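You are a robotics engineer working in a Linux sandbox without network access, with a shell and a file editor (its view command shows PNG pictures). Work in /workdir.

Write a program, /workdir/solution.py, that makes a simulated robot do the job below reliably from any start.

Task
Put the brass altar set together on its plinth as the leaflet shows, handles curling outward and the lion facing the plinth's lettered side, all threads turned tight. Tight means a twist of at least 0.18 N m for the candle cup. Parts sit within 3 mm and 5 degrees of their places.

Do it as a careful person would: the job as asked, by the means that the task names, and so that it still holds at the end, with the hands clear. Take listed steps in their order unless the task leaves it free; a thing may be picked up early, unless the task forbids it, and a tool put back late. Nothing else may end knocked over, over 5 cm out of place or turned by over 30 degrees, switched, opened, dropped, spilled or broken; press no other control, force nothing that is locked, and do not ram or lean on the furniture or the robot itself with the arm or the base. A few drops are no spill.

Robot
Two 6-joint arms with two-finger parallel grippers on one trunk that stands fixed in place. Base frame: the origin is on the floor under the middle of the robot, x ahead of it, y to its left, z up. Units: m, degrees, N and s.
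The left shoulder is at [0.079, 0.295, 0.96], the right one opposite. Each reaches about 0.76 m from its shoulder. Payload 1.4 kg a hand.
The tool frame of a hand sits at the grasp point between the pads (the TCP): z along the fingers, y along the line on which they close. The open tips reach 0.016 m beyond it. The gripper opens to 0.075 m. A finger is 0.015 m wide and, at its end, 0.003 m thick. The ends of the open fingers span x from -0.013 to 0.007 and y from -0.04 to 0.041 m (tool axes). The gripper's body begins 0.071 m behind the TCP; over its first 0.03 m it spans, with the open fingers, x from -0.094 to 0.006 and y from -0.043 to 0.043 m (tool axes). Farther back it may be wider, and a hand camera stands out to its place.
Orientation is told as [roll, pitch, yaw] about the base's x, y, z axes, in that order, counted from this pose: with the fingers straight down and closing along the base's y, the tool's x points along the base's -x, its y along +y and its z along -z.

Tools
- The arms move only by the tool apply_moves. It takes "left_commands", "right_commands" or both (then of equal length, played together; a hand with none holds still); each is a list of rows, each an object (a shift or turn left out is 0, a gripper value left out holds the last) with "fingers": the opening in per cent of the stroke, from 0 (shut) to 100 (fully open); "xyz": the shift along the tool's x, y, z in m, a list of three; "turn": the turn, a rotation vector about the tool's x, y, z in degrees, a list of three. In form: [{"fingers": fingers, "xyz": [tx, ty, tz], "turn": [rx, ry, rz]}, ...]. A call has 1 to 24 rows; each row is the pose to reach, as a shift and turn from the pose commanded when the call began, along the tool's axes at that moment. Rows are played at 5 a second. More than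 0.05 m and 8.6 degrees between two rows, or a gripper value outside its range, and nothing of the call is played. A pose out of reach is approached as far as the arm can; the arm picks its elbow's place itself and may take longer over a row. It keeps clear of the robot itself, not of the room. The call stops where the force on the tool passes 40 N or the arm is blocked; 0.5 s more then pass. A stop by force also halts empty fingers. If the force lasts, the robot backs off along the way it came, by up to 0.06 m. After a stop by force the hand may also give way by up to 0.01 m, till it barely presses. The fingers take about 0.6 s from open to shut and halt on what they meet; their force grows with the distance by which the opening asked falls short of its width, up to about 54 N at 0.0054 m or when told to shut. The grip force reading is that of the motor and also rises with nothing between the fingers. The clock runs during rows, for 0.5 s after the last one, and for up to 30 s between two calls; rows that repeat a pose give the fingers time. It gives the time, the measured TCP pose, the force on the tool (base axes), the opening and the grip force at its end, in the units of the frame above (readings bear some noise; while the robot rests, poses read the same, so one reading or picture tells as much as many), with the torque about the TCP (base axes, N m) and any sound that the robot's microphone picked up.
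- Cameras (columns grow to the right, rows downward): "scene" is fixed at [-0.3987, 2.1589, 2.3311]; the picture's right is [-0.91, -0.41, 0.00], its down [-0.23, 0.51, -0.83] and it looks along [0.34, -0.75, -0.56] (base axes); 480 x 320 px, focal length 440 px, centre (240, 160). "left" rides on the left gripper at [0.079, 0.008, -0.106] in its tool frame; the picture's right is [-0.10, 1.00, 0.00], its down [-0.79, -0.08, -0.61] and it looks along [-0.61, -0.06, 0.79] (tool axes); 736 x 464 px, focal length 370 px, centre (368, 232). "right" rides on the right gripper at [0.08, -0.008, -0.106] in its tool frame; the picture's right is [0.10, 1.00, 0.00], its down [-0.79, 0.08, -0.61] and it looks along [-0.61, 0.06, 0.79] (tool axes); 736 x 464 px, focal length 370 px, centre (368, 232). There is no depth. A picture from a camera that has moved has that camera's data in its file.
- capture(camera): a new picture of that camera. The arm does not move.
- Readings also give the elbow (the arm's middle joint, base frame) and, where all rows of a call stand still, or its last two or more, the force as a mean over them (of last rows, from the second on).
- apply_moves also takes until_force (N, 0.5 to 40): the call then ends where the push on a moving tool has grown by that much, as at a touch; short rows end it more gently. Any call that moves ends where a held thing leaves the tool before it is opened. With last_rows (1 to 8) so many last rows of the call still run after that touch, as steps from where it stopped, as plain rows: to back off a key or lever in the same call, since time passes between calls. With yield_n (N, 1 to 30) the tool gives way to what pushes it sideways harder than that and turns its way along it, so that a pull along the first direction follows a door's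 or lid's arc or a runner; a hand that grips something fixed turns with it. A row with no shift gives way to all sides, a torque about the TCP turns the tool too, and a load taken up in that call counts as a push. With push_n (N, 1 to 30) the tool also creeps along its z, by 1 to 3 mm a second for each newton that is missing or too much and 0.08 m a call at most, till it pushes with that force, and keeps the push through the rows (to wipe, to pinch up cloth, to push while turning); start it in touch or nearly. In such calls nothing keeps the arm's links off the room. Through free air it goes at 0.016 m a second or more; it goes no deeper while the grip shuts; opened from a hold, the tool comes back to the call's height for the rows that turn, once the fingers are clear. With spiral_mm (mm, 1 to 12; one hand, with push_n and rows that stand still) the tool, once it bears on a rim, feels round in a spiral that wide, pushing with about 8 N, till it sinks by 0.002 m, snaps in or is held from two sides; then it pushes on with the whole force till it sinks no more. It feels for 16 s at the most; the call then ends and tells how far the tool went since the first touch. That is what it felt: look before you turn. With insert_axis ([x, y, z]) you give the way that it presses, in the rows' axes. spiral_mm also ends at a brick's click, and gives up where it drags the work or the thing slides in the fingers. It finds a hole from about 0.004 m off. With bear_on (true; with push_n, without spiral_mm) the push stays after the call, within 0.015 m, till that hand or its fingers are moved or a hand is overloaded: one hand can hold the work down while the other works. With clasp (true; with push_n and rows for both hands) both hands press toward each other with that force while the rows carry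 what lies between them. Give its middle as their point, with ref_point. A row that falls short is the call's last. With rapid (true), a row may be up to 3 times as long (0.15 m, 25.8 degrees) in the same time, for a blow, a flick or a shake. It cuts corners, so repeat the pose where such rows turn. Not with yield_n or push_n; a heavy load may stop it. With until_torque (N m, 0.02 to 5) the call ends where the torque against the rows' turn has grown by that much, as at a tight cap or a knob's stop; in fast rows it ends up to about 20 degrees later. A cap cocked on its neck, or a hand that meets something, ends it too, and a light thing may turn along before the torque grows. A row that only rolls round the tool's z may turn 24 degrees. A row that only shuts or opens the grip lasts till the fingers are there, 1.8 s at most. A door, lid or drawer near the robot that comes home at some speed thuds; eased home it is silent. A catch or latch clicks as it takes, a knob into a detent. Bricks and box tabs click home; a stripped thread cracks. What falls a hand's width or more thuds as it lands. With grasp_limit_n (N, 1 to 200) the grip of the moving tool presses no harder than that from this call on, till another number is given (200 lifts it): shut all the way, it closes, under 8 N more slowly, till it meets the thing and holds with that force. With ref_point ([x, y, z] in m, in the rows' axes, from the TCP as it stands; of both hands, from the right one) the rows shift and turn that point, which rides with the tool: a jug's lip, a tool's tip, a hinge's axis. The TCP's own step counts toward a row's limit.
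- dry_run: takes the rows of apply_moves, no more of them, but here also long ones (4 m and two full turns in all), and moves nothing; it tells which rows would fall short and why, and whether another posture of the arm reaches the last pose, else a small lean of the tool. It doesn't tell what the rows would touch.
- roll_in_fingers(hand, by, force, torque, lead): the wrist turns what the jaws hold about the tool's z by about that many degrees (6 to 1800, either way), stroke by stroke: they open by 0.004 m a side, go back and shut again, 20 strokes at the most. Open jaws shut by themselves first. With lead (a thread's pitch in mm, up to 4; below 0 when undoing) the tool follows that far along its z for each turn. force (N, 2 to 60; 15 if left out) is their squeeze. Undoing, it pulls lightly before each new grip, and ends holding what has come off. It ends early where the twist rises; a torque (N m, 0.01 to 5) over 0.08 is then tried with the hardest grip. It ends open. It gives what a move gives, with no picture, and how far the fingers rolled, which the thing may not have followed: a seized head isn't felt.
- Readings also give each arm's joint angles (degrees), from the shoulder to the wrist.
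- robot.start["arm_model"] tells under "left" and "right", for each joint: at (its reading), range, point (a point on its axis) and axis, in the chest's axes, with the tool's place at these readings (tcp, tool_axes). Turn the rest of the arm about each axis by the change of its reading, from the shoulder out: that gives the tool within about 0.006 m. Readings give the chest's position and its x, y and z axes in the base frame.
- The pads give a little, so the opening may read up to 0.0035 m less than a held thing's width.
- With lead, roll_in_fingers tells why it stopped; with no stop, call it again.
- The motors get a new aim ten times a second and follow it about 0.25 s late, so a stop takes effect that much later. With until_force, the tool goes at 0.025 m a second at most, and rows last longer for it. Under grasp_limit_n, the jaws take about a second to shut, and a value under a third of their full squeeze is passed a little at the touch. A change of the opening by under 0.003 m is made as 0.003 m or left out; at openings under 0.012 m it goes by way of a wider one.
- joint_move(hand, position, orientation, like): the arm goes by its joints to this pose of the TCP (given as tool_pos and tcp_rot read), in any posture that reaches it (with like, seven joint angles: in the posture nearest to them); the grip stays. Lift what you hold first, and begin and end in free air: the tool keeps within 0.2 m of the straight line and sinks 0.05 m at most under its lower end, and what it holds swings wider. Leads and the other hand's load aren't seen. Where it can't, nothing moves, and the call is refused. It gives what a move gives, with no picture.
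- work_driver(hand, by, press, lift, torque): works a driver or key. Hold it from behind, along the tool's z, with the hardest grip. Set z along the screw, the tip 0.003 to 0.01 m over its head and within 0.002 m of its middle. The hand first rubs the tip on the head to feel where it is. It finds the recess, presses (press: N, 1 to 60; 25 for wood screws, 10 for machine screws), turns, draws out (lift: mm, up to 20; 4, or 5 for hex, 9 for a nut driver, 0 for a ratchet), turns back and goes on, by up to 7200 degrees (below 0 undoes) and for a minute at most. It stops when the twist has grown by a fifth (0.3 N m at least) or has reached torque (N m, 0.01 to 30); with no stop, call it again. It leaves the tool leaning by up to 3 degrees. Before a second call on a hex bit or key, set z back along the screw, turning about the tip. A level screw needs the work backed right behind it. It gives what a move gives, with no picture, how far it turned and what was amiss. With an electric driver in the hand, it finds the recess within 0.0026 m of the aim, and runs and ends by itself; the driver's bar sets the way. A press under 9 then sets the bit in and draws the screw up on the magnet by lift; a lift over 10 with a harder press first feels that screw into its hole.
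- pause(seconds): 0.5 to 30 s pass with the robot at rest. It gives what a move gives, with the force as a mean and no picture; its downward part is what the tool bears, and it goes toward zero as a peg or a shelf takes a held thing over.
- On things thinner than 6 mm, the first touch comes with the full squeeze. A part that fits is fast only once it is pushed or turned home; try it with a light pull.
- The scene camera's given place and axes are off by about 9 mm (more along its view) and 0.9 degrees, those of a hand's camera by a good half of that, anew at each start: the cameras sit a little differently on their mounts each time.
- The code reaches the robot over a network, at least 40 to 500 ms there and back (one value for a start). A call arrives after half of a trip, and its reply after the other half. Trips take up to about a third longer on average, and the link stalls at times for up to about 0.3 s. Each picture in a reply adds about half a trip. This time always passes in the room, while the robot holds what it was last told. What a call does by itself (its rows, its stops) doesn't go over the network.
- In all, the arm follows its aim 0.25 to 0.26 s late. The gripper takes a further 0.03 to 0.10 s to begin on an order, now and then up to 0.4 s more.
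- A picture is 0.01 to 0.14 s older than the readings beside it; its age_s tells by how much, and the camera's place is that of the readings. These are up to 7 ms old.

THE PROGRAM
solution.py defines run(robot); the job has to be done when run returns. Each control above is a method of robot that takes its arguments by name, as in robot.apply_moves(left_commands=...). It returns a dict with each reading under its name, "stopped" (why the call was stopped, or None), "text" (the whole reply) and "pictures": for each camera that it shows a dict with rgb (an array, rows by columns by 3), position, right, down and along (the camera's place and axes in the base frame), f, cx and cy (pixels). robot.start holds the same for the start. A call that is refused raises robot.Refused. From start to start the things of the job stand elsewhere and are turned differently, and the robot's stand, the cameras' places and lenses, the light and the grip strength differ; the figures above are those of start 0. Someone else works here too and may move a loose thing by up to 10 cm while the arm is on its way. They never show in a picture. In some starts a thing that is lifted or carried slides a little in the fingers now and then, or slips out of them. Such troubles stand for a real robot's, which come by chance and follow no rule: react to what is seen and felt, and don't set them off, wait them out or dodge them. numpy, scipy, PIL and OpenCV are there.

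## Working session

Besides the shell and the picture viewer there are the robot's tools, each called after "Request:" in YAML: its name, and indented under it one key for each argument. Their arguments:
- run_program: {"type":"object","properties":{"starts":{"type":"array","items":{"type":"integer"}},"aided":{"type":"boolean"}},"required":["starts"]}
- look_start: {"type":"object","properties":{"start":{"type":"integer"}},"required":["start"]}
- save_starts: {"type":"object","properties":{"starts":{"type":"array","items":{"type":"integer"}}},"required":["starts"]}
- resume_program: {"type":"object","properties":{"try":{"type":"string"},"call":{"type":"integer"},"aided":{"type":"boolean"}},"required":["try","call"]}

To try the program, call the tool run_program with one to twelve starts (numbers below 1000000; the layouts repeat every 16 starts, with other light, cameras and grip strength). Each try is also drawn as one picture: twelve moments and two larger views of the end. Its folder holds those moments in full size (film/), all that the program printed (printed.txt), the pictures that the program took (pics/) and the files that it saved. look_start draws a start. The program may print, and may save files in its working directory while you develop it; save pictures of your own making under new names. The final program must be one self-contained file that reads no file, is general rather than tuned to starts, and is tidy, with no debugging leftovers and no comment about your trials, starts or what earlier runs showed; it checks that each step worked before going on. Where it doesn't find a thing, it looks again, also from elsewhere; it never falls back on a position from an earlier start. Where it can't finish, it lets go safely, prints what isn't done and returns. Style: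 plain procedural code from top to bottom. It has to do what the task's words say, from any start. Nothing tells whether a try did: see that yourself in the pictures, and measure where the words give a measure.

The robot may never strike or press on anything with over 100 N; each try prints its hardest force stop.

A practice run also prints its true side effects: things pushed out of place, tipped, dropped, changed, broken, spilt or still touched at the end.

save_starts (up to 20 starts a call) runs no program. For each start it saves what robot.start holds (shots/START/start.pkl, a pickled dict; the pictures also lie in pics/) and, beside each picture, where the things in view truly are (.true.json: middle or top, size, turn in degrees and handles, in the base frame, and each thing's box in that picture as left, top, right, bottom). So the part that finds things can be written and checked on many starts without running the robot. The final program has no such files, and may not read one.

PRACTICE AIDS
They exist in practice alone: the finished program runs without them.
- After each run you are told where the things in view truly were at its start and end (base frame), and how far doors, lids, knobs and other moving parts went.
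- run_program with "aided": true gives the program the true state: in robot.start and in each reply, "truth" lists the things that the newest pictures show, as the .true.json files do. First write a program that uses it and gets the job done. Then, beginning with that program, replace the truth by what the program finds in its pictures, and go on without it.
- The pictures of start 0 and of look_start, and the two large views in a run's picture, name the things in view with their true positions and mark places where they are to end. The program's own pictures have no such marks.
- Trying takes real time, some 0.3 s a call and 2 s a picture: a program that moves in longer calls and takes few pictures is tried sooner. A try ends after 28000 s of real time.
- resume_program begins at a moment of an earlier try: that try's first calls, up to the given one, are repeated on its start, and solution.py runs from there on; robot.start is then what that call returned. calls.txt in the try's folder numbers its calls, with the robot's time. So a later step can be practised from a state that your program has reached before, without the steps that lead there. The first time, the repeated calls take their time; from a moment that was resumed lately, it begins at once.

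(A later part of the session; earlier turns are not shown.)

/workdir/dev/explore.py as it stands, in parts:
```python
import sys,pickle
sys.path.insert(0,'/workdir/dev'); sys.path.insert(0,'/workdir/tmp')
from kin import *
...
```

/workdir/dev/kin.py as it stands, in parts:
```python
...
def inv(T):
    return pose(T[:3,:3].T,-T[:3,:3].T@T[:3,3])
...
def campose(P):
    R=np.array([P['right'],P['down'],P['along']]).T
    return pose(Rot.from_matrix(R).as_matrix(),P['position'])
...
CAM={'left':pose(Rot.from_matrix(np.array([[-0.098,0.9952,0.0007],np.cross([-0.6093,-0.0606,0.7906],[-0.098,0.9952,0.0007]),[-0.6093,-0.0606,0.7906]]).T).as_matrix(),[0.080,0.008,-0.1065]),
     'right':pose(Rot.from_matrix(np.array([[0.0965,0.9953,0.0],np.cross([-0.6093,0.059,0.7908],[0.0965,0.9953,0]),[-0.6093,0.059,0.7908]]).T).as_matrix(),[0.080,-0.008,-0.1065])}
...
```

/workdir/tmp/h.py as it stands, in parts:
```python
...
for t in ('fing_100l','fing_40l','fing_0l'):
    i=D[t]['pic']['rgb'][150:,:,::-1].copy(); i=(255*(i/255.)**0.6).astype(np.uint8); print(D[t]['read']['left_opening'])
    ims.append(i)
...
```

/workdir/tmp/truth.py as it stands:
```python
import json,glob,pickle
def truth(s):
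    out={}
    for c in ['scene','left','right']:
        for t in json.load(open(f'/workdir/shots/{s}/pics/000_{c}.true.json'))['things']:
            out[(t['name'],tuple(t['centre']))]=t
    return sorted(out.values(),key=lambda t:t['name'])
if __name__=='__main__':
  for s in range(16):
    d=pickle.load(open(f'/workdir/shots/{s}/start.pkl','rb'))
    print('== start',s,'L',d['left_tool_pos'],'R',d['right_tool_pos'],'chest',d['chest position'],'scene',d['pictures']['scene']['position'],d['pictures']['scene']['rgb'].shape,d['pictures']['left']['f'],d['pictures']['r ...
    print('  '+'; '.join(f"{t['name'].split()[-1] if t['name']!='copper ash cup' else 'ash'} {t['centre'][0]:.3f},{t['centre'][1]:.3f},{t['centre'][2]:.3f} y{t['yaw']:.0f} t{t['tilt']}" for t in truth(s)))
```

View /workdir/tmp/m.png

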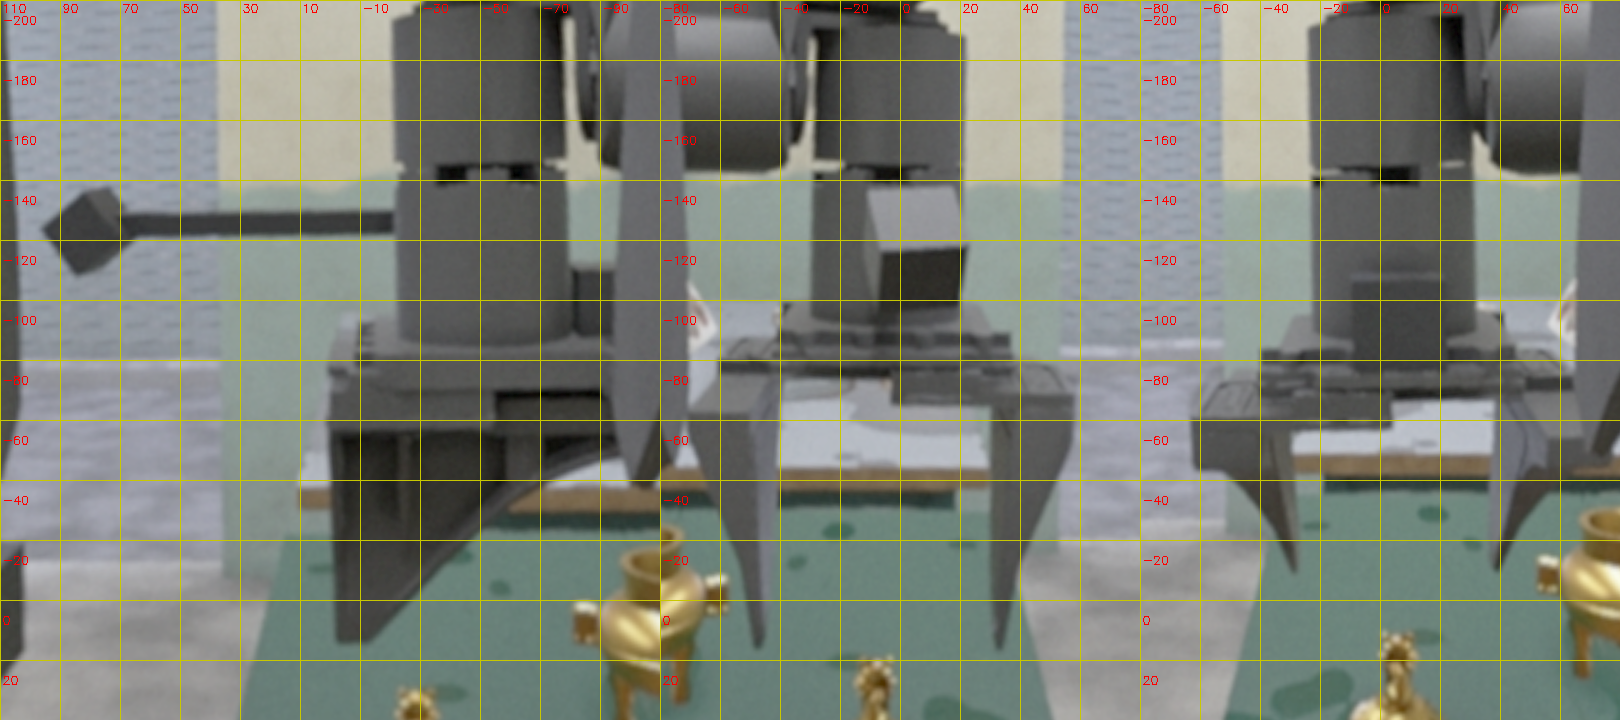

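View /workdir/tmp/m2.png

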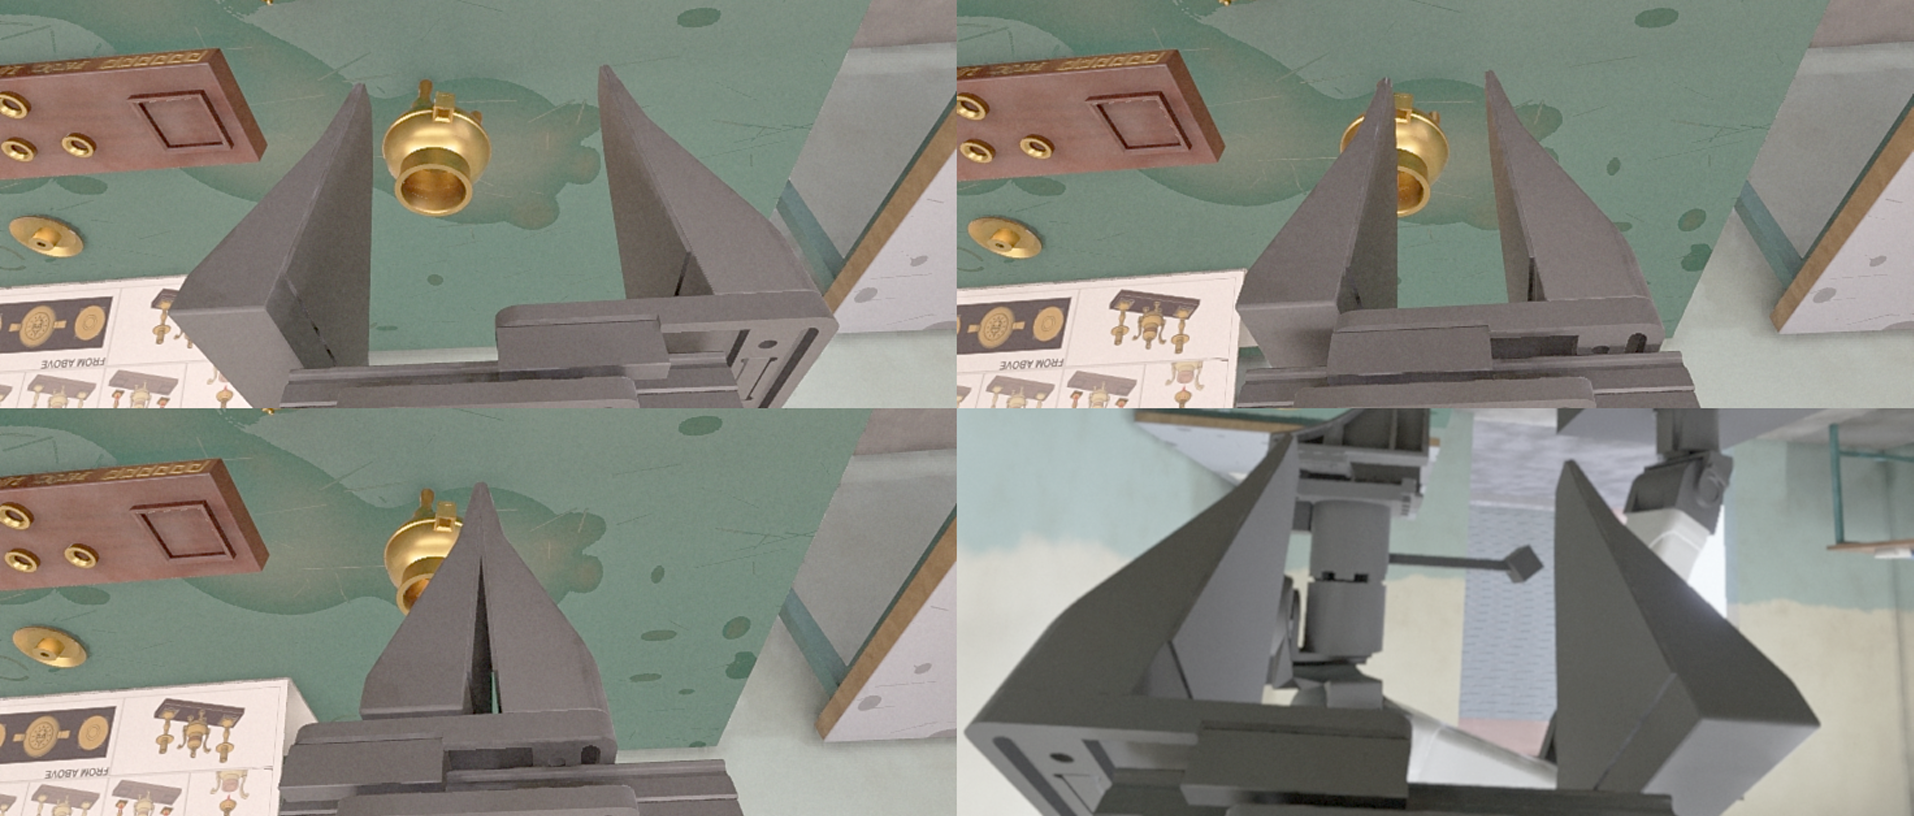

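```bash
cd /workdir; cat > dev/p1_geometry.py <<'E'
import cv2
import numpy as np
from scipy.ndimage import map_coordinates
from scipy.spatial.transform import Rotation

# ---------------------------------------------------------------- geometry

MM = 0.001
UP = np.array([0.0, 0.0, 1.0])


def unit(v):
    v = np.asarray(v, float)
    return v / (np.linalg.norm(v, axis=-1, keepdims=True) + 1e-12)


def pose(R=np.eye(3), p=(0, 0, 0)):
    T = np.eye(4)
    T[:3, :3], T[:3, 3] = R, p
    return T


def shift(x=0.0, y=0.0, z=0.0):
    return pose(p=(x, y, z))


def turn(axis, degrees):
    """A rotation about x, y or z as a pose."""
    i, j = {"x": (1, 2), "y": (2, 0), "z": (0, 1)}[axis]
    c, s = np.cos(np.radians(degrees)), np.sin(np.radians(degrees))
    T = np.eye(4)
    T[i, i], T[i, j], T[j, i], T[j, j] = c, -s, s, c
    return T


def inverse(T):
    return pose(T[:3, :3].T, -T[:3, :3].T @ T[:3, 3])


def apply(T, points):
    return np.asarray(points) @ T[:3, :3].T + T[:3, 3]


def from_twist(x):
    return pose(cv2.Rodrigues(np.array(x[3:], float))[0], x[:3])


def to_twist(T):
    return np.r_[T[:3, 3], Rotation.from_matrix(T[:3, :3]).as_rotvec()]


def gap(A, B):
    """Distance (m) and angle (degrees) between two poses."""
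    x = to_twist(inverse(A) @ B)
    return np.linalg.norm(x[:3]), np.degrees(np.linalg.norm(x[3:]))


def heading(v):
    return np.degrees(np.arctan2(v[1], v[0]))


def wrap(degrees, period=360.0):
    return (degrees + period / 2) % period - period / 2


# ---------------------------------------------------------------- solids, in mm


def polygon_distance(polygon, u, v):
    """Signed distance to a polygon, negative inside."""
    best, inside = np.full(u.shape, np.inf), np.zeros(u.shape, bool)
    for a, b in zip(polygon, np.roll(polygon, -1, 0)):
        e, du, dv = b - a, u - a[0], v - a[1]
        t = np.clip((du * e[0] + dv * e[1]) / (e @ e + 1e-12), 0, 1)
        best = np.minimum(best, (du - t * e[0]) ** 2 + (dv - t * e[1]) ** 2)
        inside ^= ((a[1] > v) != (b[1] > v)) & (du < e[0] * dv / (e[1] + 1e-12))
    return np.sqrt(best) * np.where(inside, -1, 1)


def profile_distance(profile, r, z):
    """Signed distance to a profile of (radius, height); an open one is closed inward."""
    if np.abs(profile[0] - profile[-1]).max() > 1e-9:
        profile = np.vstack([[-500, profile[0, 1]], profile, [-500, profile[-1, 1]]])
    if r.size < 50000:
        return polygon_distance(profile, r, z)
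    step = max(0.25, np.sqrt(np.ptp(r) * np.ptp(z) / 60000))
    table = polygon_distance(profile, *np.meshgrid(np.arange(r.min(), r.max() + step, step),
                                                   np.arange(z.min(), z.max() + step, step), indexing="ij"))
    return map_coordinates(table, [(r - r.min()) / step, (z - z.min()) / step], order=1, mode="nearest")


def lathe(profile, T=np.eye(4), sectors=64):
    """A solid of revolution; the profile runs from the bottom round the outside."""
    profile = np.array(profile, float)
    a = np.arange(sectors) * 2 * np.pi / sectors
    r, z = profile[:, :1], profile[:, 1:]
    mesh = np.stack([r * np.cos(a), r * np.sin(a), z + 0 * a], -1)
    return dict(mesh=mesh, T=T, distance=lambda p: profile_distance(profile, np.hypot(p[:, 0], p[:, 1]), p[:, 2]))


def moulding(outline, profile, T=np.eye(4)):
    """An anticlockwise outline, widened by r at each height z of the profile."""
    outline, profile = np.array(outline, float), np.array(profile, float)
    out = unit(np.roll(outline, -1, 0) - outline)[:, ::-1] * [1, -1]
    mitre = (out + np.roll(out, 1, 0)) / (1 + np.sum(out * np.roll(out, 1, 0), 1, keepdims=True))
    mesh = np.array([np.c_[outline + r * mitre, np.full(len(outline), z)] for r, z in profile])

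    def distance(p):
        if len(outline) == 4:
            r = np.max([(p[:, :2] - a) @ n for a, n in zip(outline, out)], 0)
        else:
            r = polygon_distance(outline, p[:, 0], p[:, 1])
        return profile_distance(profile, r, p[:, 2])
    return dict(mesh=mesh, T=T, distance=distance)


def rectangle(a, b):
    return [(a, -b), (a, b), (-a, b), (-a, -b)]


def slab(bottom, top):
    return [(-0.3, bottom), (0, bottom), (0, top), (-0.3, top)]


def spheroid(centre, radius, half_length=None, axis=(0, 0, 1)):
    a = np.linspace(-np.pi / 2, np.pi / 2, 13)
    R = Rotation.align_vectors([unit(axis)], [UP])[0].as_matrix()
    return lathe(np.c_[radius * np.cos(a), (half_length or radius) * np.sin(a)], pose(R, centre), 20)


def stack(levels):
    """A solid through rectangles (z, x0, x1, y0, y1) at rising heights."""
    L = np.array(levels, float)
    rings = [[(x1, y0, z), (x1, y1, z), (x0, y1, z), (x0, y0, z)] for z, x0, x1, y0, y1 in L]
    mesh = np.array([[np.mean(rings[0], 0)] * 4] + rings + [[np.mean(rings[-1], 0)] * 4])

    def distance(p):
        x0, x1, y0, y1 = (np.interp(p[:, 2], L[:, 0], L[:, k]) for k in (1, 2, 3, 4))
        d = np.array([np.maximum(0.75 * (x0 - p[:, 0]), p[:, 0] - x1), np.maximum(y0 - p[:, 1], p[:, 1] - y1),
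                      np.maximum(L[0, 0] - p[:, 2], p[:, 2] - L[-1, 0])])
        return np.linalg.norm(np.maximum(d, 0), axis=0) + np.minimum(d.max(0), 0)
    return dict(mesh=mesh, T=np.eye(4), distance=distance)


def solids_distance(solids, points):
    return np.min([s["distance"](apply(inverse(s["T"]), points)) for s in solids] + [np.full(len(points), 1e3)], 0)


def mesh_edges(solid):
    """Start, end and the two face normals of every edge of a solid."""
    A = apply(solid["T"], solid["mesh"])
    B = np.roll(A, -1, 1)
    N = unit(np.cross(B[:-1] - A[1:], B[1:] - A[:-1]))
    rings, seams = (A[1:-1], B[1:-1], N[:-1], N[1:]), (A[:-1], A[1:], np.roll(N, 1, 1), N)
    return [np.vstack([r.reshape(-1, 3), s.reshape(-1, 3)]) for r, s in zip(rings, seams)]


def build_model(solids, step=1.0):
    """Edge samples, surface points and a distance grid of a union of solids, in metres."""
    samples = []
    for solid in solids:
        a, b, n1, n2 = mesh_edges(solid)
        count = np.ceil(np.linalg.norm(b - a, axis=1) / 1.2 - 1e-6).astype(int)
        count[np.sum(n1 * n2, 1) > 1 - 1e-7] = 0
        edge = np.repeat(np.arange(len(a)), count)
        along = (np.arange(len(edge)) - np.repeat(np.cumsum(count) - count, count) + 0.5) / count[edge]
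        p = a[edge] + along[:, None] * (b - a)[edge]
        others = [s for s in solids if s is not solid]
        bare = np.minimum(*(solids_distance(others, p + 0.4 * n[edge]) for n in (n1, n2))) > 0.1
        samples.append([x[bare] for x in (p, (b - a)[edge] / count[edge, None], n1[edge], n2[edge])])
    p, piece, n1, n2 = (np.vstack(x) for x in zip(*samples))
    corners = np.vstack([apply(s["T"], s["mesh"]).reshape(-1, 3) for s in solids])
    low, high = corners.min(0) - 4 * step, corners.max(0) + 4 * step
    cells = np.stack(np.meshgrid(*(np.arange(a, b, step) for a, b in zip(low, high)), indexing="ij"), -1)
    grid = solids_distance(solids, cells.reshape(-1, 3)).reshape(cells.shape[:3])
    skin = cells[(grid <= 0.3 * step) & (grid > -0.9 * step)]
    skin = skin[np.unique(np.floor(skin / max(3.0, 2.5 * step)), axis=0, return_index=True)[1]]
    return dict(p=p * MM, piece=piece * MM, n1=n1, n2=n2, crease=np.sum(n1 * n2, 1) < np.cos(np.radians(24)),
                grid=(grid * MM).astype(np.float32), low=low * MM, high=cells[-1, -1, -1] * MM, step=step * MM,
                skin=skin * MM)


def model_distance(model, points):
    """Distance of points (in the model's frame) from its surface."""
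    near = np.clip(points, model["low"], model["high"])
    d = map_coordinates(model["grid"], ((near - model["low"]) / model["step"]).T, order=1, mode="nearest")
    beyond = np.linalg.norm(points - near, axis=1)
    return np.where(beyond > 0, np.hypot(beyond + 3 * model["step"], d - 3 * model["step"]), d)


def blocked(model, points, eye, margin):
    """Which of the points the model hides from the eye (all in the model's frame)."""
    ray = eye - points
    length = np.linalg.norm(ray, axis=1)
    ray = ray / length[:, None] + 1e-12
    a, b = (model["low"] - points) / ray, (model["high"] - points) / ray
    first, last = np.maximum(np.minimum(a, b).max(1), 0), np.minimum(np.maximum(a, b).min(1), length)
    hit = last > first
    if hit.any():
        count = int(min(90, (last - first)[hit].max() / (1.3 * model["step"]))) + 2
        t = first[hit, None] + (last - first)[hit, None] * np.linspace(0, 1, count)
        d = model_distance(model, (points[hit, None] + t[..., None] * ray[hit, None]).reshape(-1, 3)).reshape(t.shape)
        hit[hit] = (d < np.minimum(margin, 0.1 * t) - 0.15 * MM).any(1)
    return hit
E
cat > dev/shapes.py <<'E'
from p1_geometry import *
from scipy.interpolate import PchipInterpolator, CubicSpline
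def smooth(pts,n=3):
    pts=np.array(pts,float); t=np.arange(len(pts))
    return [tuple(x) for x in CubicSpline(t,pts,bc_type='natural')(np.linspace(0,len(pts)-1,n*(len(pts)-1)+1))]
SH={}
def plinth(P):
    s=[moulding(rectangle(175,55),slab(0,P['h']))]
    for k in (-1,1):
        s.append(moulding(rectangle(P['fo'],P['fo']),[(-1,P['h']),(0,P['h']),(0,P['ft']),(P['fi']-P['fo'],P['ft']),(P['fb']-P['fo'],P['fz']),(P['fb']-P['fo'],P['h']),(-1,P['h'])],shift(k*P['fx'],P['fy'])))
    for a in (-90,30,150):
        s.append(lathe([(P['ro']-1,P['h']),(P['ro'],P['h']),(P['ro'],P['rt']),(P['ri'],P['rt']),(P['rb'],P['rz']),(P['rb'],P['h']),(P['ro']-1,P['h'])],shift(0,P['ry'])@turn('z',a)@shift(P['rr']),40))
    return s
SH['plinth']=(plinth,dict(h=28,fo=31,ft=34,fi=27,fb=25.6,fz=32,fx=120,fy=0,ro=10,rt=33,ri=7.5,rb=5.5,rz=30.5,rr=29,ry=0))
E
cat > dev/shapefit.py <<'E'
import sys; sys.path.insert(0,'/workdir/dev'); sys.path.insert(0,'/workdir/tmp')
from p1_geometry import *
import kin, pickle, json
from truth import truth
np.set_printoptions(precision=2,suppress=True,linewidth=160)
def chans(rgb):
    i=rgb.astype(np.float32)
    return np.dstack([i@np.float32([.35,.5,.15]),1.0*(i[...,0]-i[...,1]),0.7*(i[...,1]-i[...,2])])
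def proj(K,Q):
    x=Q[:,:2]/Q[:,2:]; return x*(1+K[3]*np.sum(x*x,1,keepdims=True))*K[0]+K[1:3]
def select(m,T,K,spacing=2.5,extra=None):
    eye=inverse(T)[:3,3]; v=eye-m['p']; a=np.sum(m['n1']*v,1); b=np.sum(m['n2']*v,1)
    i=np.nonzero((a*b<0)|(m['crease']&((a>0)|(b>0))))[0]
    Q=apply(T,m['p'][i]); u=proj(K,Q); d=proj(K,apply(T,m['p'][i]+m['piece'][i]))-u
    ok=(Q[:,2]>0.03)&(u[:,0]>8)&(u[:,0]<728)&(u[:,1]>8)&(u[:,1]<456)
    i=i[ok]; c=np.cumsum(np.linalg.norm(d[ok],axis=1))
    if not len(i): return i
    i=i[np.unique(np.searchsorted(c,np.arange(0,c[-1],spacing)))]
    return i[~blocked(m,m['p'][i]+0.25*MM*unit(m['n1'][i]+m['n2'][i]),eye,0)]
def peaks(ch,u,n,L):
    s=np.arange(-L-1,L+1.01,0.5); t=n[:,::-1]*[1,-1]
    pr=0
    for k in (-1.2,0,1.2):
        q=(u[:,None]+s[None,:,None]*n[:,None]+k*t[:,None]).astype(np.float32)
        pr=pr+cv2.remap(ch,q[...,0],q[...,1],cv2.INTER_CUBIC,borderMode=cv2.BORDER_REPLICATE)/3
    g=np.linalg.norm(pr[:,2:]-pr[:,:-2],axis=2)
    a,b,c=g[:,:-2],g[:,1:-1],g[:,2:]
    pk=(b>a)&(b>=c)
    return s[2:-2]+0.25*(a-c)/np.minimum(a-2*b+c,-1e-6)*pk, pk*b**2/(b**2+8**2)
def fingermask(l):
    # rough: all below the finger outline
    o=l['read'][l['hand']+'_opening']/2; T=inverse(kin.CAM[l['hand']]); m=np.zeros((464,736),np.uint8)
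    for k in (-1,1):
        P=np.array([[x,k*(o+y),z] for x,y,z in [(.014,-.007,.022),(.014,.012,.022),(-.012,-.007,.022),(.014,.032,-.05),(.014,-.007,-.06),(-.1,-.007,-.05)]])
        cv2.fillConvexPoly(m,cv2.convexHull(proj(np.array([370,368,232,0.]),apply(T,P)).astype(np.int32)),1)
    m[360:,150:680]=1
    return m
K0=np.array([370.1,367.5,231.5,0])
def prep(l,W):
    l['ch']=chans(l['pic']['rgb']); l['T']=inverse(kin.campose(l['pic']))@W; l['mask']=fingermask(l); l['W']=W
def coarse(l,m,K=K0,R=40):
    best=None
    ch=cv2.GaussianBlur(l['ch'],(0,0),1.5); gx=cv2.Sobel(ch,-1,1,0)/8; gy=cv2.Sobel(ch,-1,0,1)/8
    for ang in np.arange(-5,5.1,1.25):
      c=unit(l['T'][:3,3]); T=from_twist(np.r_[0,0,0,c*np.radians(ang)])@l['T']
      i=select(m,T,K,6); u=proj(K,apply(T,m['p'][i])); d=unit(proj(K,apply(T,m['p'][i]+m['piece'][i]))-u); n=d[:,::-1]*[1,-1]
      S=np.zeros((2*R+1,2*R+1))
      if 'resp' not in l:
        l['resp']=[]
        for k in range(8):
            a=k*np.pi/8; g=np.linalg.norm(gx*np.cos(a)+gy*np.sin(a),axis=2)-np.linalg.norm(-gx*np.sin(a)+gy*np.cos(a),axis=2); g=np.maximum(g,0)
            l['resp'].append(np.pad(g/(g+4)*(1-l['mask']),R))
      for (x,y),nn in zip(np.round(u).astype(int),n):
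        S+=l['resp'][int(round(np.arctan2(nn[1],nn[0])/np.pi*8))%8][y:y+2*R+1,x:x+2*R+1]
      y,x=np.unravel_index(S.argmax(),S.shape)
      if best is None or S.max()/len(u)>best[0]:
        u0=u.mean(0); r0=unit(np.r_[(u0-K[1:3])/K[0],1]); r1=unit(np.r_[(u0+[x-R,y-R]-K[1:3])/K[0],1])
        best=(S.max()/len(u),from_twist(np.r_[0,0,0,np.cross(r0,r1)])@T)
    l['T']=best[1]; del l['resp']; return best[0]
def edgepts(solids):
    return solids
def shape_jac(fn,P,keys,m):
    """displacement of the samples per unit of each parameter"""
    from scipy.spatial import cKDTree
    def E(P): 
        e=[mesh_edges(s) for s in fn(P)]; return np.vstack([x[0] for x in e]),np.vstack([x[1] for x in e])
    a,b=E(P); n=np.maximum(1,np.ceil(np.linalg.norm(b-a,axis=1)/1.2-1e-6).astype(int)); e=np.repeat(np.arange(len(a)),n)
    t=((np.arange(len(e))-np.repeat(np.cumsum(n)-n,n)+.5)/n[e])[:,None]
    j=cKDTree(a[e]+t*(b-a)[e]).query(m['p']/MM)[1]; e=e[j]; t=t[j]; out=[]
    for k in keys:
        Q=dict(P); Q[k]+=0.01; a2,b2=E(Q); out.append(((a2-a)[e]*(1-t)+(b2-b)[e]*t)/0.01*MM)
    return np.array(out).reshape(len(keys),len(e),3)
def solve(views,fn,P,keys,sig=(4,3,2,1.2,0.8,0.7),Ks=None,freeK=(),rotsd=3,psd=1.5,m=None,step=1.0,verbose=True):
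    P=dict(P); P0=dict(P); Ks=Ks or {'left':K0.copy(),'right':K0.copy()}
    for l in views: l['T0']=l['T'].copy()
    for sg in sig:
        if keys or m is None: m=build_model(fn(P),step); SJ=shape_jac(fn,P,keys,m)
        else: SJ=np.zeros((0,len(m['p']),3))
        nk=len(keys); N=nk+8+6*len(views); blocks=[]
        for vi,l in enumerate(views):
            K=Ks[l['hand']]; T=l['T']; i=select(m,T,K); u=proj(K,apply(T,m['p'][i])); ok=l['mask'][u[:,1].astype(int),u[:,0].astype(int)]==0; i=i[ok]; u=u[ok]
            if len(i)<5: continue
            n=unit(proj(K,apply(T,m['p'][i]+m['piece'][i]))-u)[:,::-1]*[1,-1]
            s,w=peaks(l['ch'],u,n,int(3*sg+1)); p=m['p'][i]
            f=lambda K,p: np.sum((proj(K,apply(T,p))-u)*n,1)
            g=np.array([f(K,p+1e-6*e)/1e-6 for e in np.eye(3)]).T
            J=np.zeros((len(i),N)); J[:,:nk]=np.einsum('kij,ij->ik',SJ[:,i],g); J[:,nk+8+6*vi:nk+14+6*vi]=np.c_[g,np.cross(p,g)]
            for k in freeK: J[:,nk+4*(l['hand']=='right')+k]=f(K+1e-4*np.eye(4)[k],p)/1e-4
            blocks.append((J,s,w,vi))
        J,s,w=(np.vstack([b[k] for b in blocks]) for k in range(3)); vid=np.concatenate([np.full(len(b[0]),b[3]) for b in blocks])
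        sd=np.r_[[psd]*nk,[5,3,3,.05]*2,np.tile([.02]*3+[np.radians(rotsd)]*3,len(views))]
        x0=np.r_[[P[k]-P0[k] for k in keys],np.zeros(8),np.concatenate([to_twist(inverse(l['T0'])@l['T']) for l in views])]
        x=np.zeros(N)
        for it in range(8):
            r=s-(J@x)[:,None]; q=w*np.exp(-.5*(r/sg)**2); W=q.sum(1); tgt=(q*s).sum(1)/(W+1e-9); W=W/(W+0.15)/(4*sg*sg)
            x=np.linalg.solve(J.T@(J*W[:,None])+np.diag(sd**-2.),J.T@(W*tgt)-x0/sd**2)
        for k,d in zip(keys,x): P[k]+=d
        Ks['left']+=x[nk:nk+4]; Ks['right']+=x[nk+4:nk+8]
        for vi,l in enumerate(views):
            l['T']=l['T']@from_twist(x[nk+8+6*vi:nk+14+6*vi]); k=vid==vi; l['q']=(W[k]*4*sg*sg).mean() if k.any() else 0; l['n']=k.sum()
    C=np.linalg.inv(J.T@(J*W[:,None])+np.diag(sd**-2.))
    if verbose:
        print('dict('+','.join(f'{k}={v:.2f}' for k,v in P.items())+')'); print('loose:',[k for k,c in zip(keys,np.sqrt(np.diag(C))) if c>0.25])
        print('rms',np.sqrt(np.sum(W*(tgt-J@x)**2)/W.sum()),'q',np.array([l['q'] for l in views]))
    return P,Ks,(build_model(fn(P),step) if keys else m)
def overlay(views,m,out,Ks=None,sc=2.5,cols=4,size=None):
    ims=[]
    for l in views:
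        K=(Ks or {}).get(l['hand'],K0); i=select(m,l['T'],K,2.5); u=proj(K,apply(l['T'],m['p'][i]))
        c=(u.min(0)+u.max(0))/2; w,h=size or (470,470); s=min(w/(np.ptp(u[:,0])+16),h/(np.ptp(u[:,1])+16))
        A=np.array([[-s,0,w/2+s*c[0]],[0,-s,h/2+s*c[1]]]); im=cv2.warpAffine(l['pic']['rgb'][:,:,::-1].copy(),A,(w,h),flags=cv2.INTER_CUBIC)
        for x,y in u@A[:,:2].T+A[:,2]: cv2.circle(im,(int(x*8),int(y*8)),8,(255,255,0),-1,cv2.LINE_AA,3)
        cv2.putText(im,l['tag'],(4,14),0,0.5,(0,255,255),1); ims.append(im)
    while len(ims)%cols: ims.append(np.zeros_like(ims[0]))
    cv2.imwrite(out,np.vstack([np.hstack(ims[r:r+cols]) for r in range(0,len(ims),cols)]))
E
cat > tmp/f1.py <<'E'
import sys; sys.path.insert(0,'/workdir/dev')
from shapefit import *
from shapes import SH
import time
log=[l for l in pickle.load(open('runs/005_start4/log.pkl','rb')) if l['tag'].startswith('cal')]
fn,P=SH['plinth']; t=time.time(); m=build_model(fn(P),1.5); print(time.time()-t,len(m['p']))
W=shift(0.513,0.109,0.74)@turn('z',-89)
V=log[:30:3]
for l in V: prep(l,W); print(round(coarse(l,m),2),end=' ')
P,Ks,m=solve(V,fn,P,[],sig=(6,4,3),m=m,step=1.5)
P,Ks,m=solve(V,fn,P,list(P),sig=(5,4,3,2,1.2,.8),step=1.5,psd=3)
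overlay(V[:6],m,'tmp/m.png',Ks,cols=2,size=(950,420))
E
time python3 tmp/f1.py
```

```text
0.3578524589538574 4648
0.29 0.43 0.4 0.31 0.48 0.35 0.24 0.42 0.45 0.35 dict(h=28.00,fo=31.00,ft=34.00,fi=27.00,fb=25.60,fz=32.00,fx=120.00,fy=0.00,ro=10.00,rt=33.00,ri=7.50,rb=5.50,rz=30.50,rr=29.00,ry=0.00)
loose: []
rms 0.9520498331918298 q [0.89 0.91 0.88 0.89 0.91 0.9  0.9  0.9  0.9  0.9 ]
dict(h=23.30,fo=27.68,ft=30.90,fi=27.67,fb=27.66,fz=30.77,fx=127.54,fy=-3.97,ro=8.39,rt=30.04,ri=8.39,rb=8.37,rz=29.27,rr=31.74,ry=-4.19)
loose: ['rz']
rms 0.4034062224267344 q [0.79 0.76 0.82 0.76 0.79 0.82 0.82 0.82 0.79 0.81]
real	0m5.937s
user	0m8.627s
sys	0m0.500s
```

View /workdir/tmp/m.png

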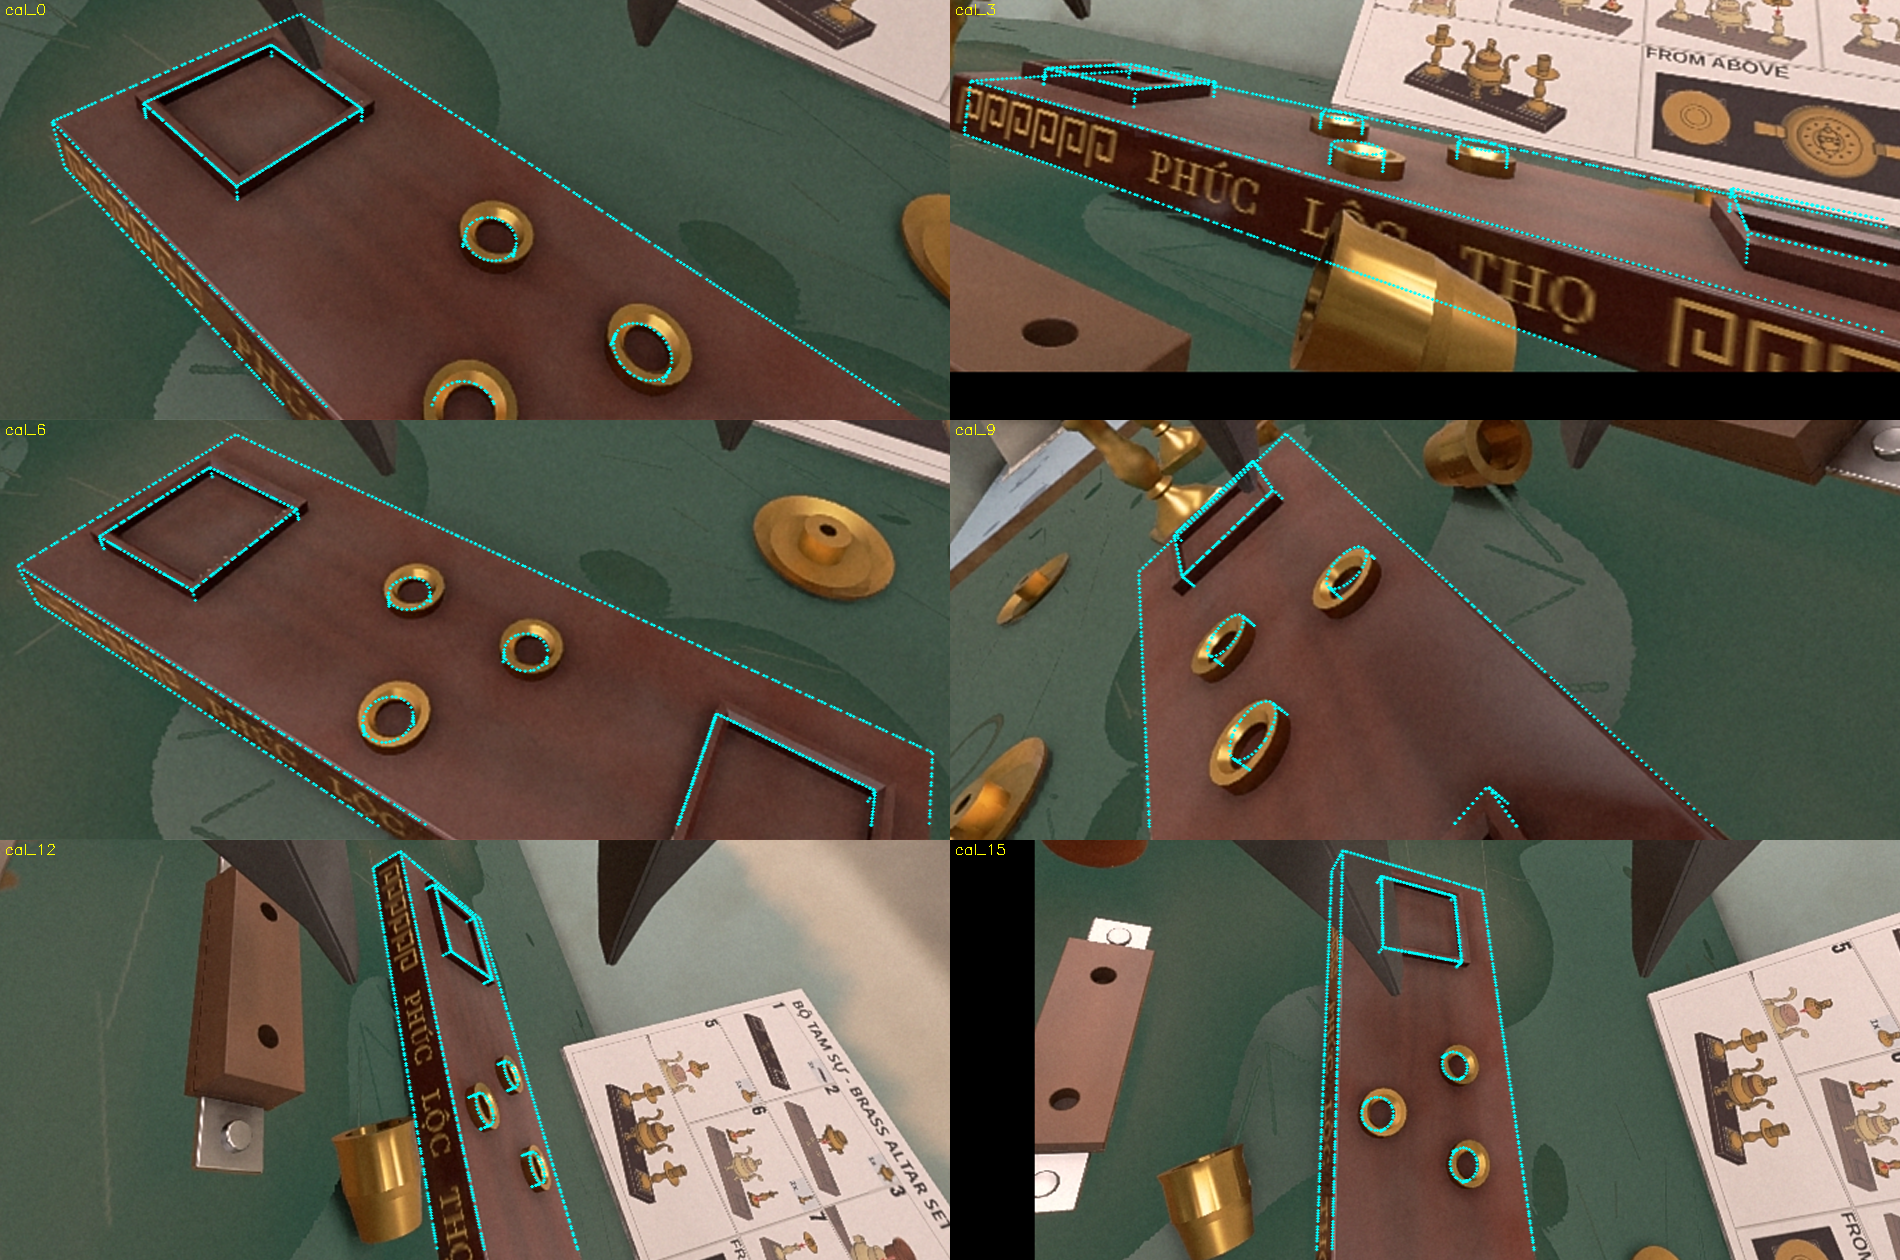

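```bash
cd /workdir; cat > tmp/f1.py <<'E'
import sys; sys.path.insert(0,'/workdir/dev')
from shapefit import *
from shapes import SH
import time
log=[l for l in pickle.load(open('runs/005_start4/log.pkl','rb')) if l['tag'].startswith('cal')]
fn,P=SH['plinth']; P.update(h=28,fo=31,ft=34,fi=27.5,fb=26,fz=32.5,fx=127.5,ro=11.5,rt=34,ri=9,rb=6.5,rz=31.5,rr=32)
m=build_model(fn(P),1.2)
W=shift(0.513,0.109,0.74)@turn('z',-89)
V=log[:30]
for l in V: prep(l,W); print(round(coarse(l,m),2),end=' ')
P,Ks,m=solve(V,fn,P,[],sig=(3,2,1.5,1),m=m,step=1.2)
V=[l for l in V if l['q']>0.55]
P,Ks,m=solve(V,fn,P,['fx','rr','h','fy','ry','ft','rt'],sig=(1.5,1.2,1,1,1),step=1.2,psd=1)
P,Ks,m=solve(V,fn,P,list(P),sig=(1,.8,.7,.7,.6,.6),step=1.2,psd=1,freeK=(0,1,2,3)); print(Ks)
overlay(V[:18:3],m,'tmp/m.png',Ks,cols=2,size=(950,360))
E
time python3 tmp/f1.py
```

```text
0.29 0.37 0.43 0.44 0.39 0.35 0.36 0.31 0.3 0.31 0.18 0.33 0.49 0.4 0.35 0.34 0.33 0.39 0.24 0.28 0.5 0.41 0.25 0.49 0.46 0.32 0.37 0.34 0.38 0.34 dict(h=28.00,fo=31.00,ft=34.00,fi=27.50,fb=26.00,fz=32.50,fx=127.50,fy=0.00,ro=11.50,rt=34.00,ri=9.00,rb=6.50,rz=31.50,rr=32.00,ry=0.00)
loose: []
rms 0.5034214430152395 q [0.7  0.81 0.83 0.77 0.84 0.82 0.78 0.73 0.75 0.82 0.61 0.83 0.84 0.82 0.84 0.79 0.66 0.85 0.75 0.8  0.79 0.83 0.67 0.82 0.8  0.72 0.77 0.76 0.76 0.81]
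dict(h=26.96,fo=31.00,ft=34.42,fi=27.50,fb=26.00,fz=32.50,fx=130.64,fy=-1.18,ro=11.50,rt=34.23,ri=9.00,rb=6.50,rz=31.50,rr=32.23,ry=-0.94)
loose: []
rms 0.4522963257787886 q [0.71 0.82 0.84 0.78 0.86 0.84 0.83 0.73 0.76 0.83 0.6  0.84 0.85 0.84 0.85 0.84 0.66 0.85 0.77 0.79 0.82 0.84 0.68 0.84 0.82 0.73 0.76 0.83 0.84 0.84]
dict(h=25.31,fo=31.06,ft=32.88,fi=27.93,fb=26.05,fz=30.50,fx=130.71,fy=-0.40,ro=12.08,rt=32.43,ri=9.05,rb=6.90,rz=29.46,rr=32.20,ry=-0.58)
loose: []
rms 0.3387741135872305 q [0.66 0.78 0.82 0.7  0.84 0.78 0.8  0.73 0.71 0.8  0.53 0.83 0.78 0.82 0.81 0.82 0.52 0.84 0.73 0.77 0.76 0.82 0.54 0.82 0.75 0.64 0.66 0.83 0.81 0.79]
{'left': array([361.92, 367.89, 228.01,  -0.  ]), 'right': array([370.1, 367.5, 231.5,   0. ])}
real	0m19.262s
user	0m28.271s
sys	0m1.879s
```

View /workdir/tmp/m.png

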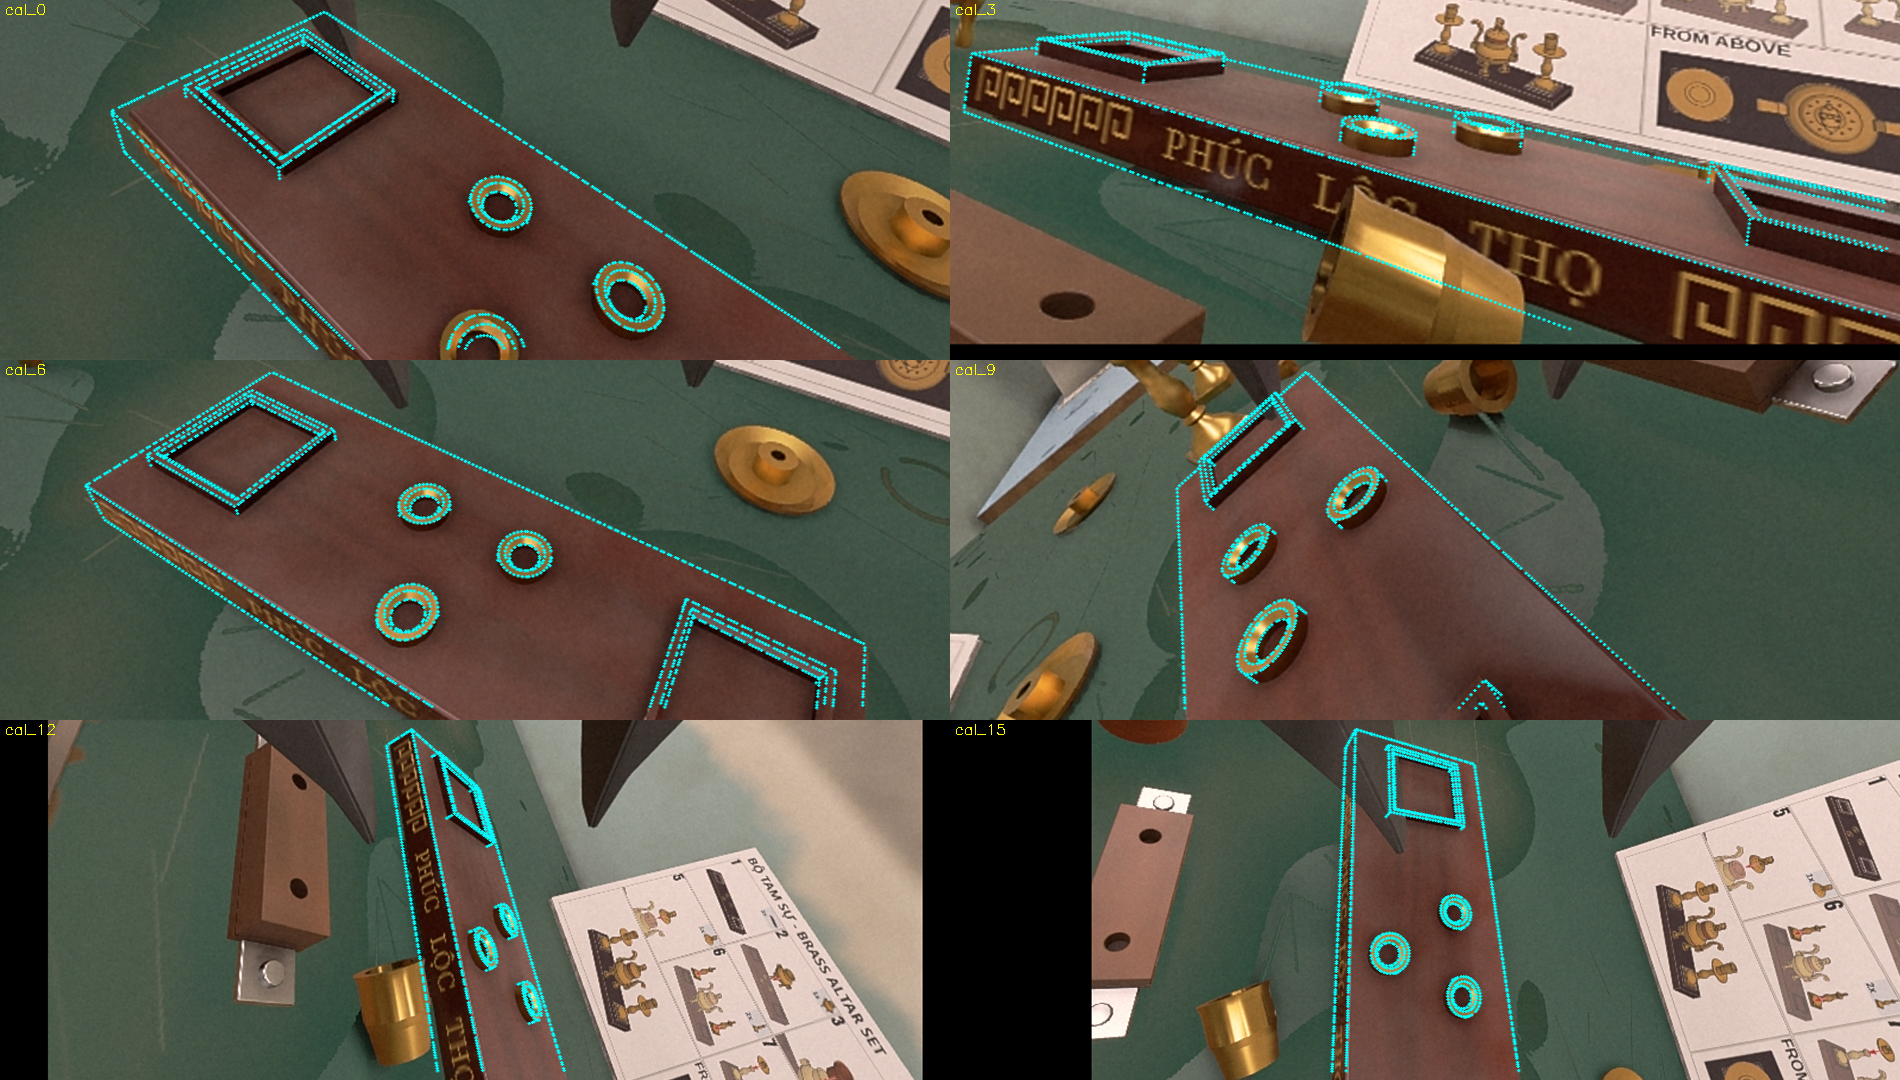

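```bash
cd /workdir; sed -i 's/bare = np.minimum(\*(solids_distance/bare = np.maximum(*(solids_distance/' dev/p1_geometry.py
python3 - <<'E'
s=open('/workdir/dev/shapes.py').read()
s=s.replace("s=[moulding(rectangle(175,55),slab(0,P['h']))]","s=[moulding(rectangle(175,P['w']),slab(0,P['h']))]").replace("dict(h=28,fo=31","dict(w=55,h=28,fo=31")
open('/workdir/dev/shapes.py','w').write(s)
E
cat > tmp/f1.py <<'E'
import sys; sys.path.insert(0,'/workdir/dev')
from shapefit import *
from shapes import SH
import time
log=[l for l in pickle.load(open('runs/005_start4/log.pkl','rb')) if l['tag'].startswith('cal')]
fn,P=SH['plinth']; P.update(h=26,fo=31.5,ft=34,fi=28.5,fb=26,fz=31.5,fx=130,ro=12,rt=33,ri=9,rb=6.9,rz=30,rr=32)
m=build_model(fn(P),1.2)
W=shift(0.513,0.109,0.74)@turn('z',-89)
V=log
for l in V: prep(l,W); coarse(l,m)
P,Ks,m=solve(V,fn,P,[],sig=(3,2,1.5,1,1),m=m,step=1.2)
V=[l for l in V if l['q']>(0.7 if l['hand']=='left' else 0.55)]
P,Ks,m=solve(V,fn,P,[k for k in P if k not in('fy','ry')],sig=(1,1,.8,.8,.7,.7,.7,.7,.6,.6),step=1.2,psd=1,freeK=(0,1,2,3)); print(Ks)
overlay(V[1:18:3],m,'tmp/m.png',Ks,cols=2,size=(950,360))
pickle.dump((V,P,Ks),open('tmp/cal4.pkl','wb'))
E
time python3 tmp/f1.py
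```

```text
dict(w=55.00,h=26.00,fo=31.50,ft=34.00,fi=28.50,fb=26.00,fz=31.50,fx=130.00,fy=0.00,ro=12.00,rt=33.00,ri=9.00,rb=6.90,rz=30.00,rr=32.00,ry=0.00)
loose: []
rms 0.5339783699356376 q [0.7  0.82 0.84 0.73 0.85 0.82 0.77 0.69 0.71 0.72 0.6  0.82 0.83 0.84 0.85 0.84 0.67 0.86 0.84 0.83 0.81 0.84 0.65 0.84 0.81 0.73 0.77 0.83 0.84 0.84 0.82
 0.68 0.8  0.65 0.78 0.74 0.7  0.81 0.81 0.71 0.75 0.69 0.77 0.74 0.79 0.8  0.74 0.66 0.71 0.73]
dict(w=54.55,h=24.98,fo=30.92,ft=32.56,fi=27.75,fb=25.84,fz=30.07,fx=130.21,fy=0.00,ro=12.22,rt=31.60,ri=8.97,rb=6.93,rz=28.40,rr=32.17,ry=0.00)
loose: []
rms 0.3862910831844849 q [0.75 0.83 0.63 0.84 0.78 0.81 0.6  0.62 0.78 0.77 0.83 0.82 0.82 0.84 0.83 0.77 0.75 0.82 0.81 0.74 0.66 0.66 0.84 0.82 0.78 0.78 0.59 0.72 0.58 0.73 0.75
 0.63 0.77 0.77 0.62 0.62 0.64 0.73 0.66 0.73 0.75 0.68 0.57 0.64 0.63]
{'left': array([365.02, 366.26, 229.58,  -0.  ]), 'right': array([372.89, 367.24, 237.28,   0.  ])}
real	0m29.912s
user	0m43.678s
sys	0m2.171s
```

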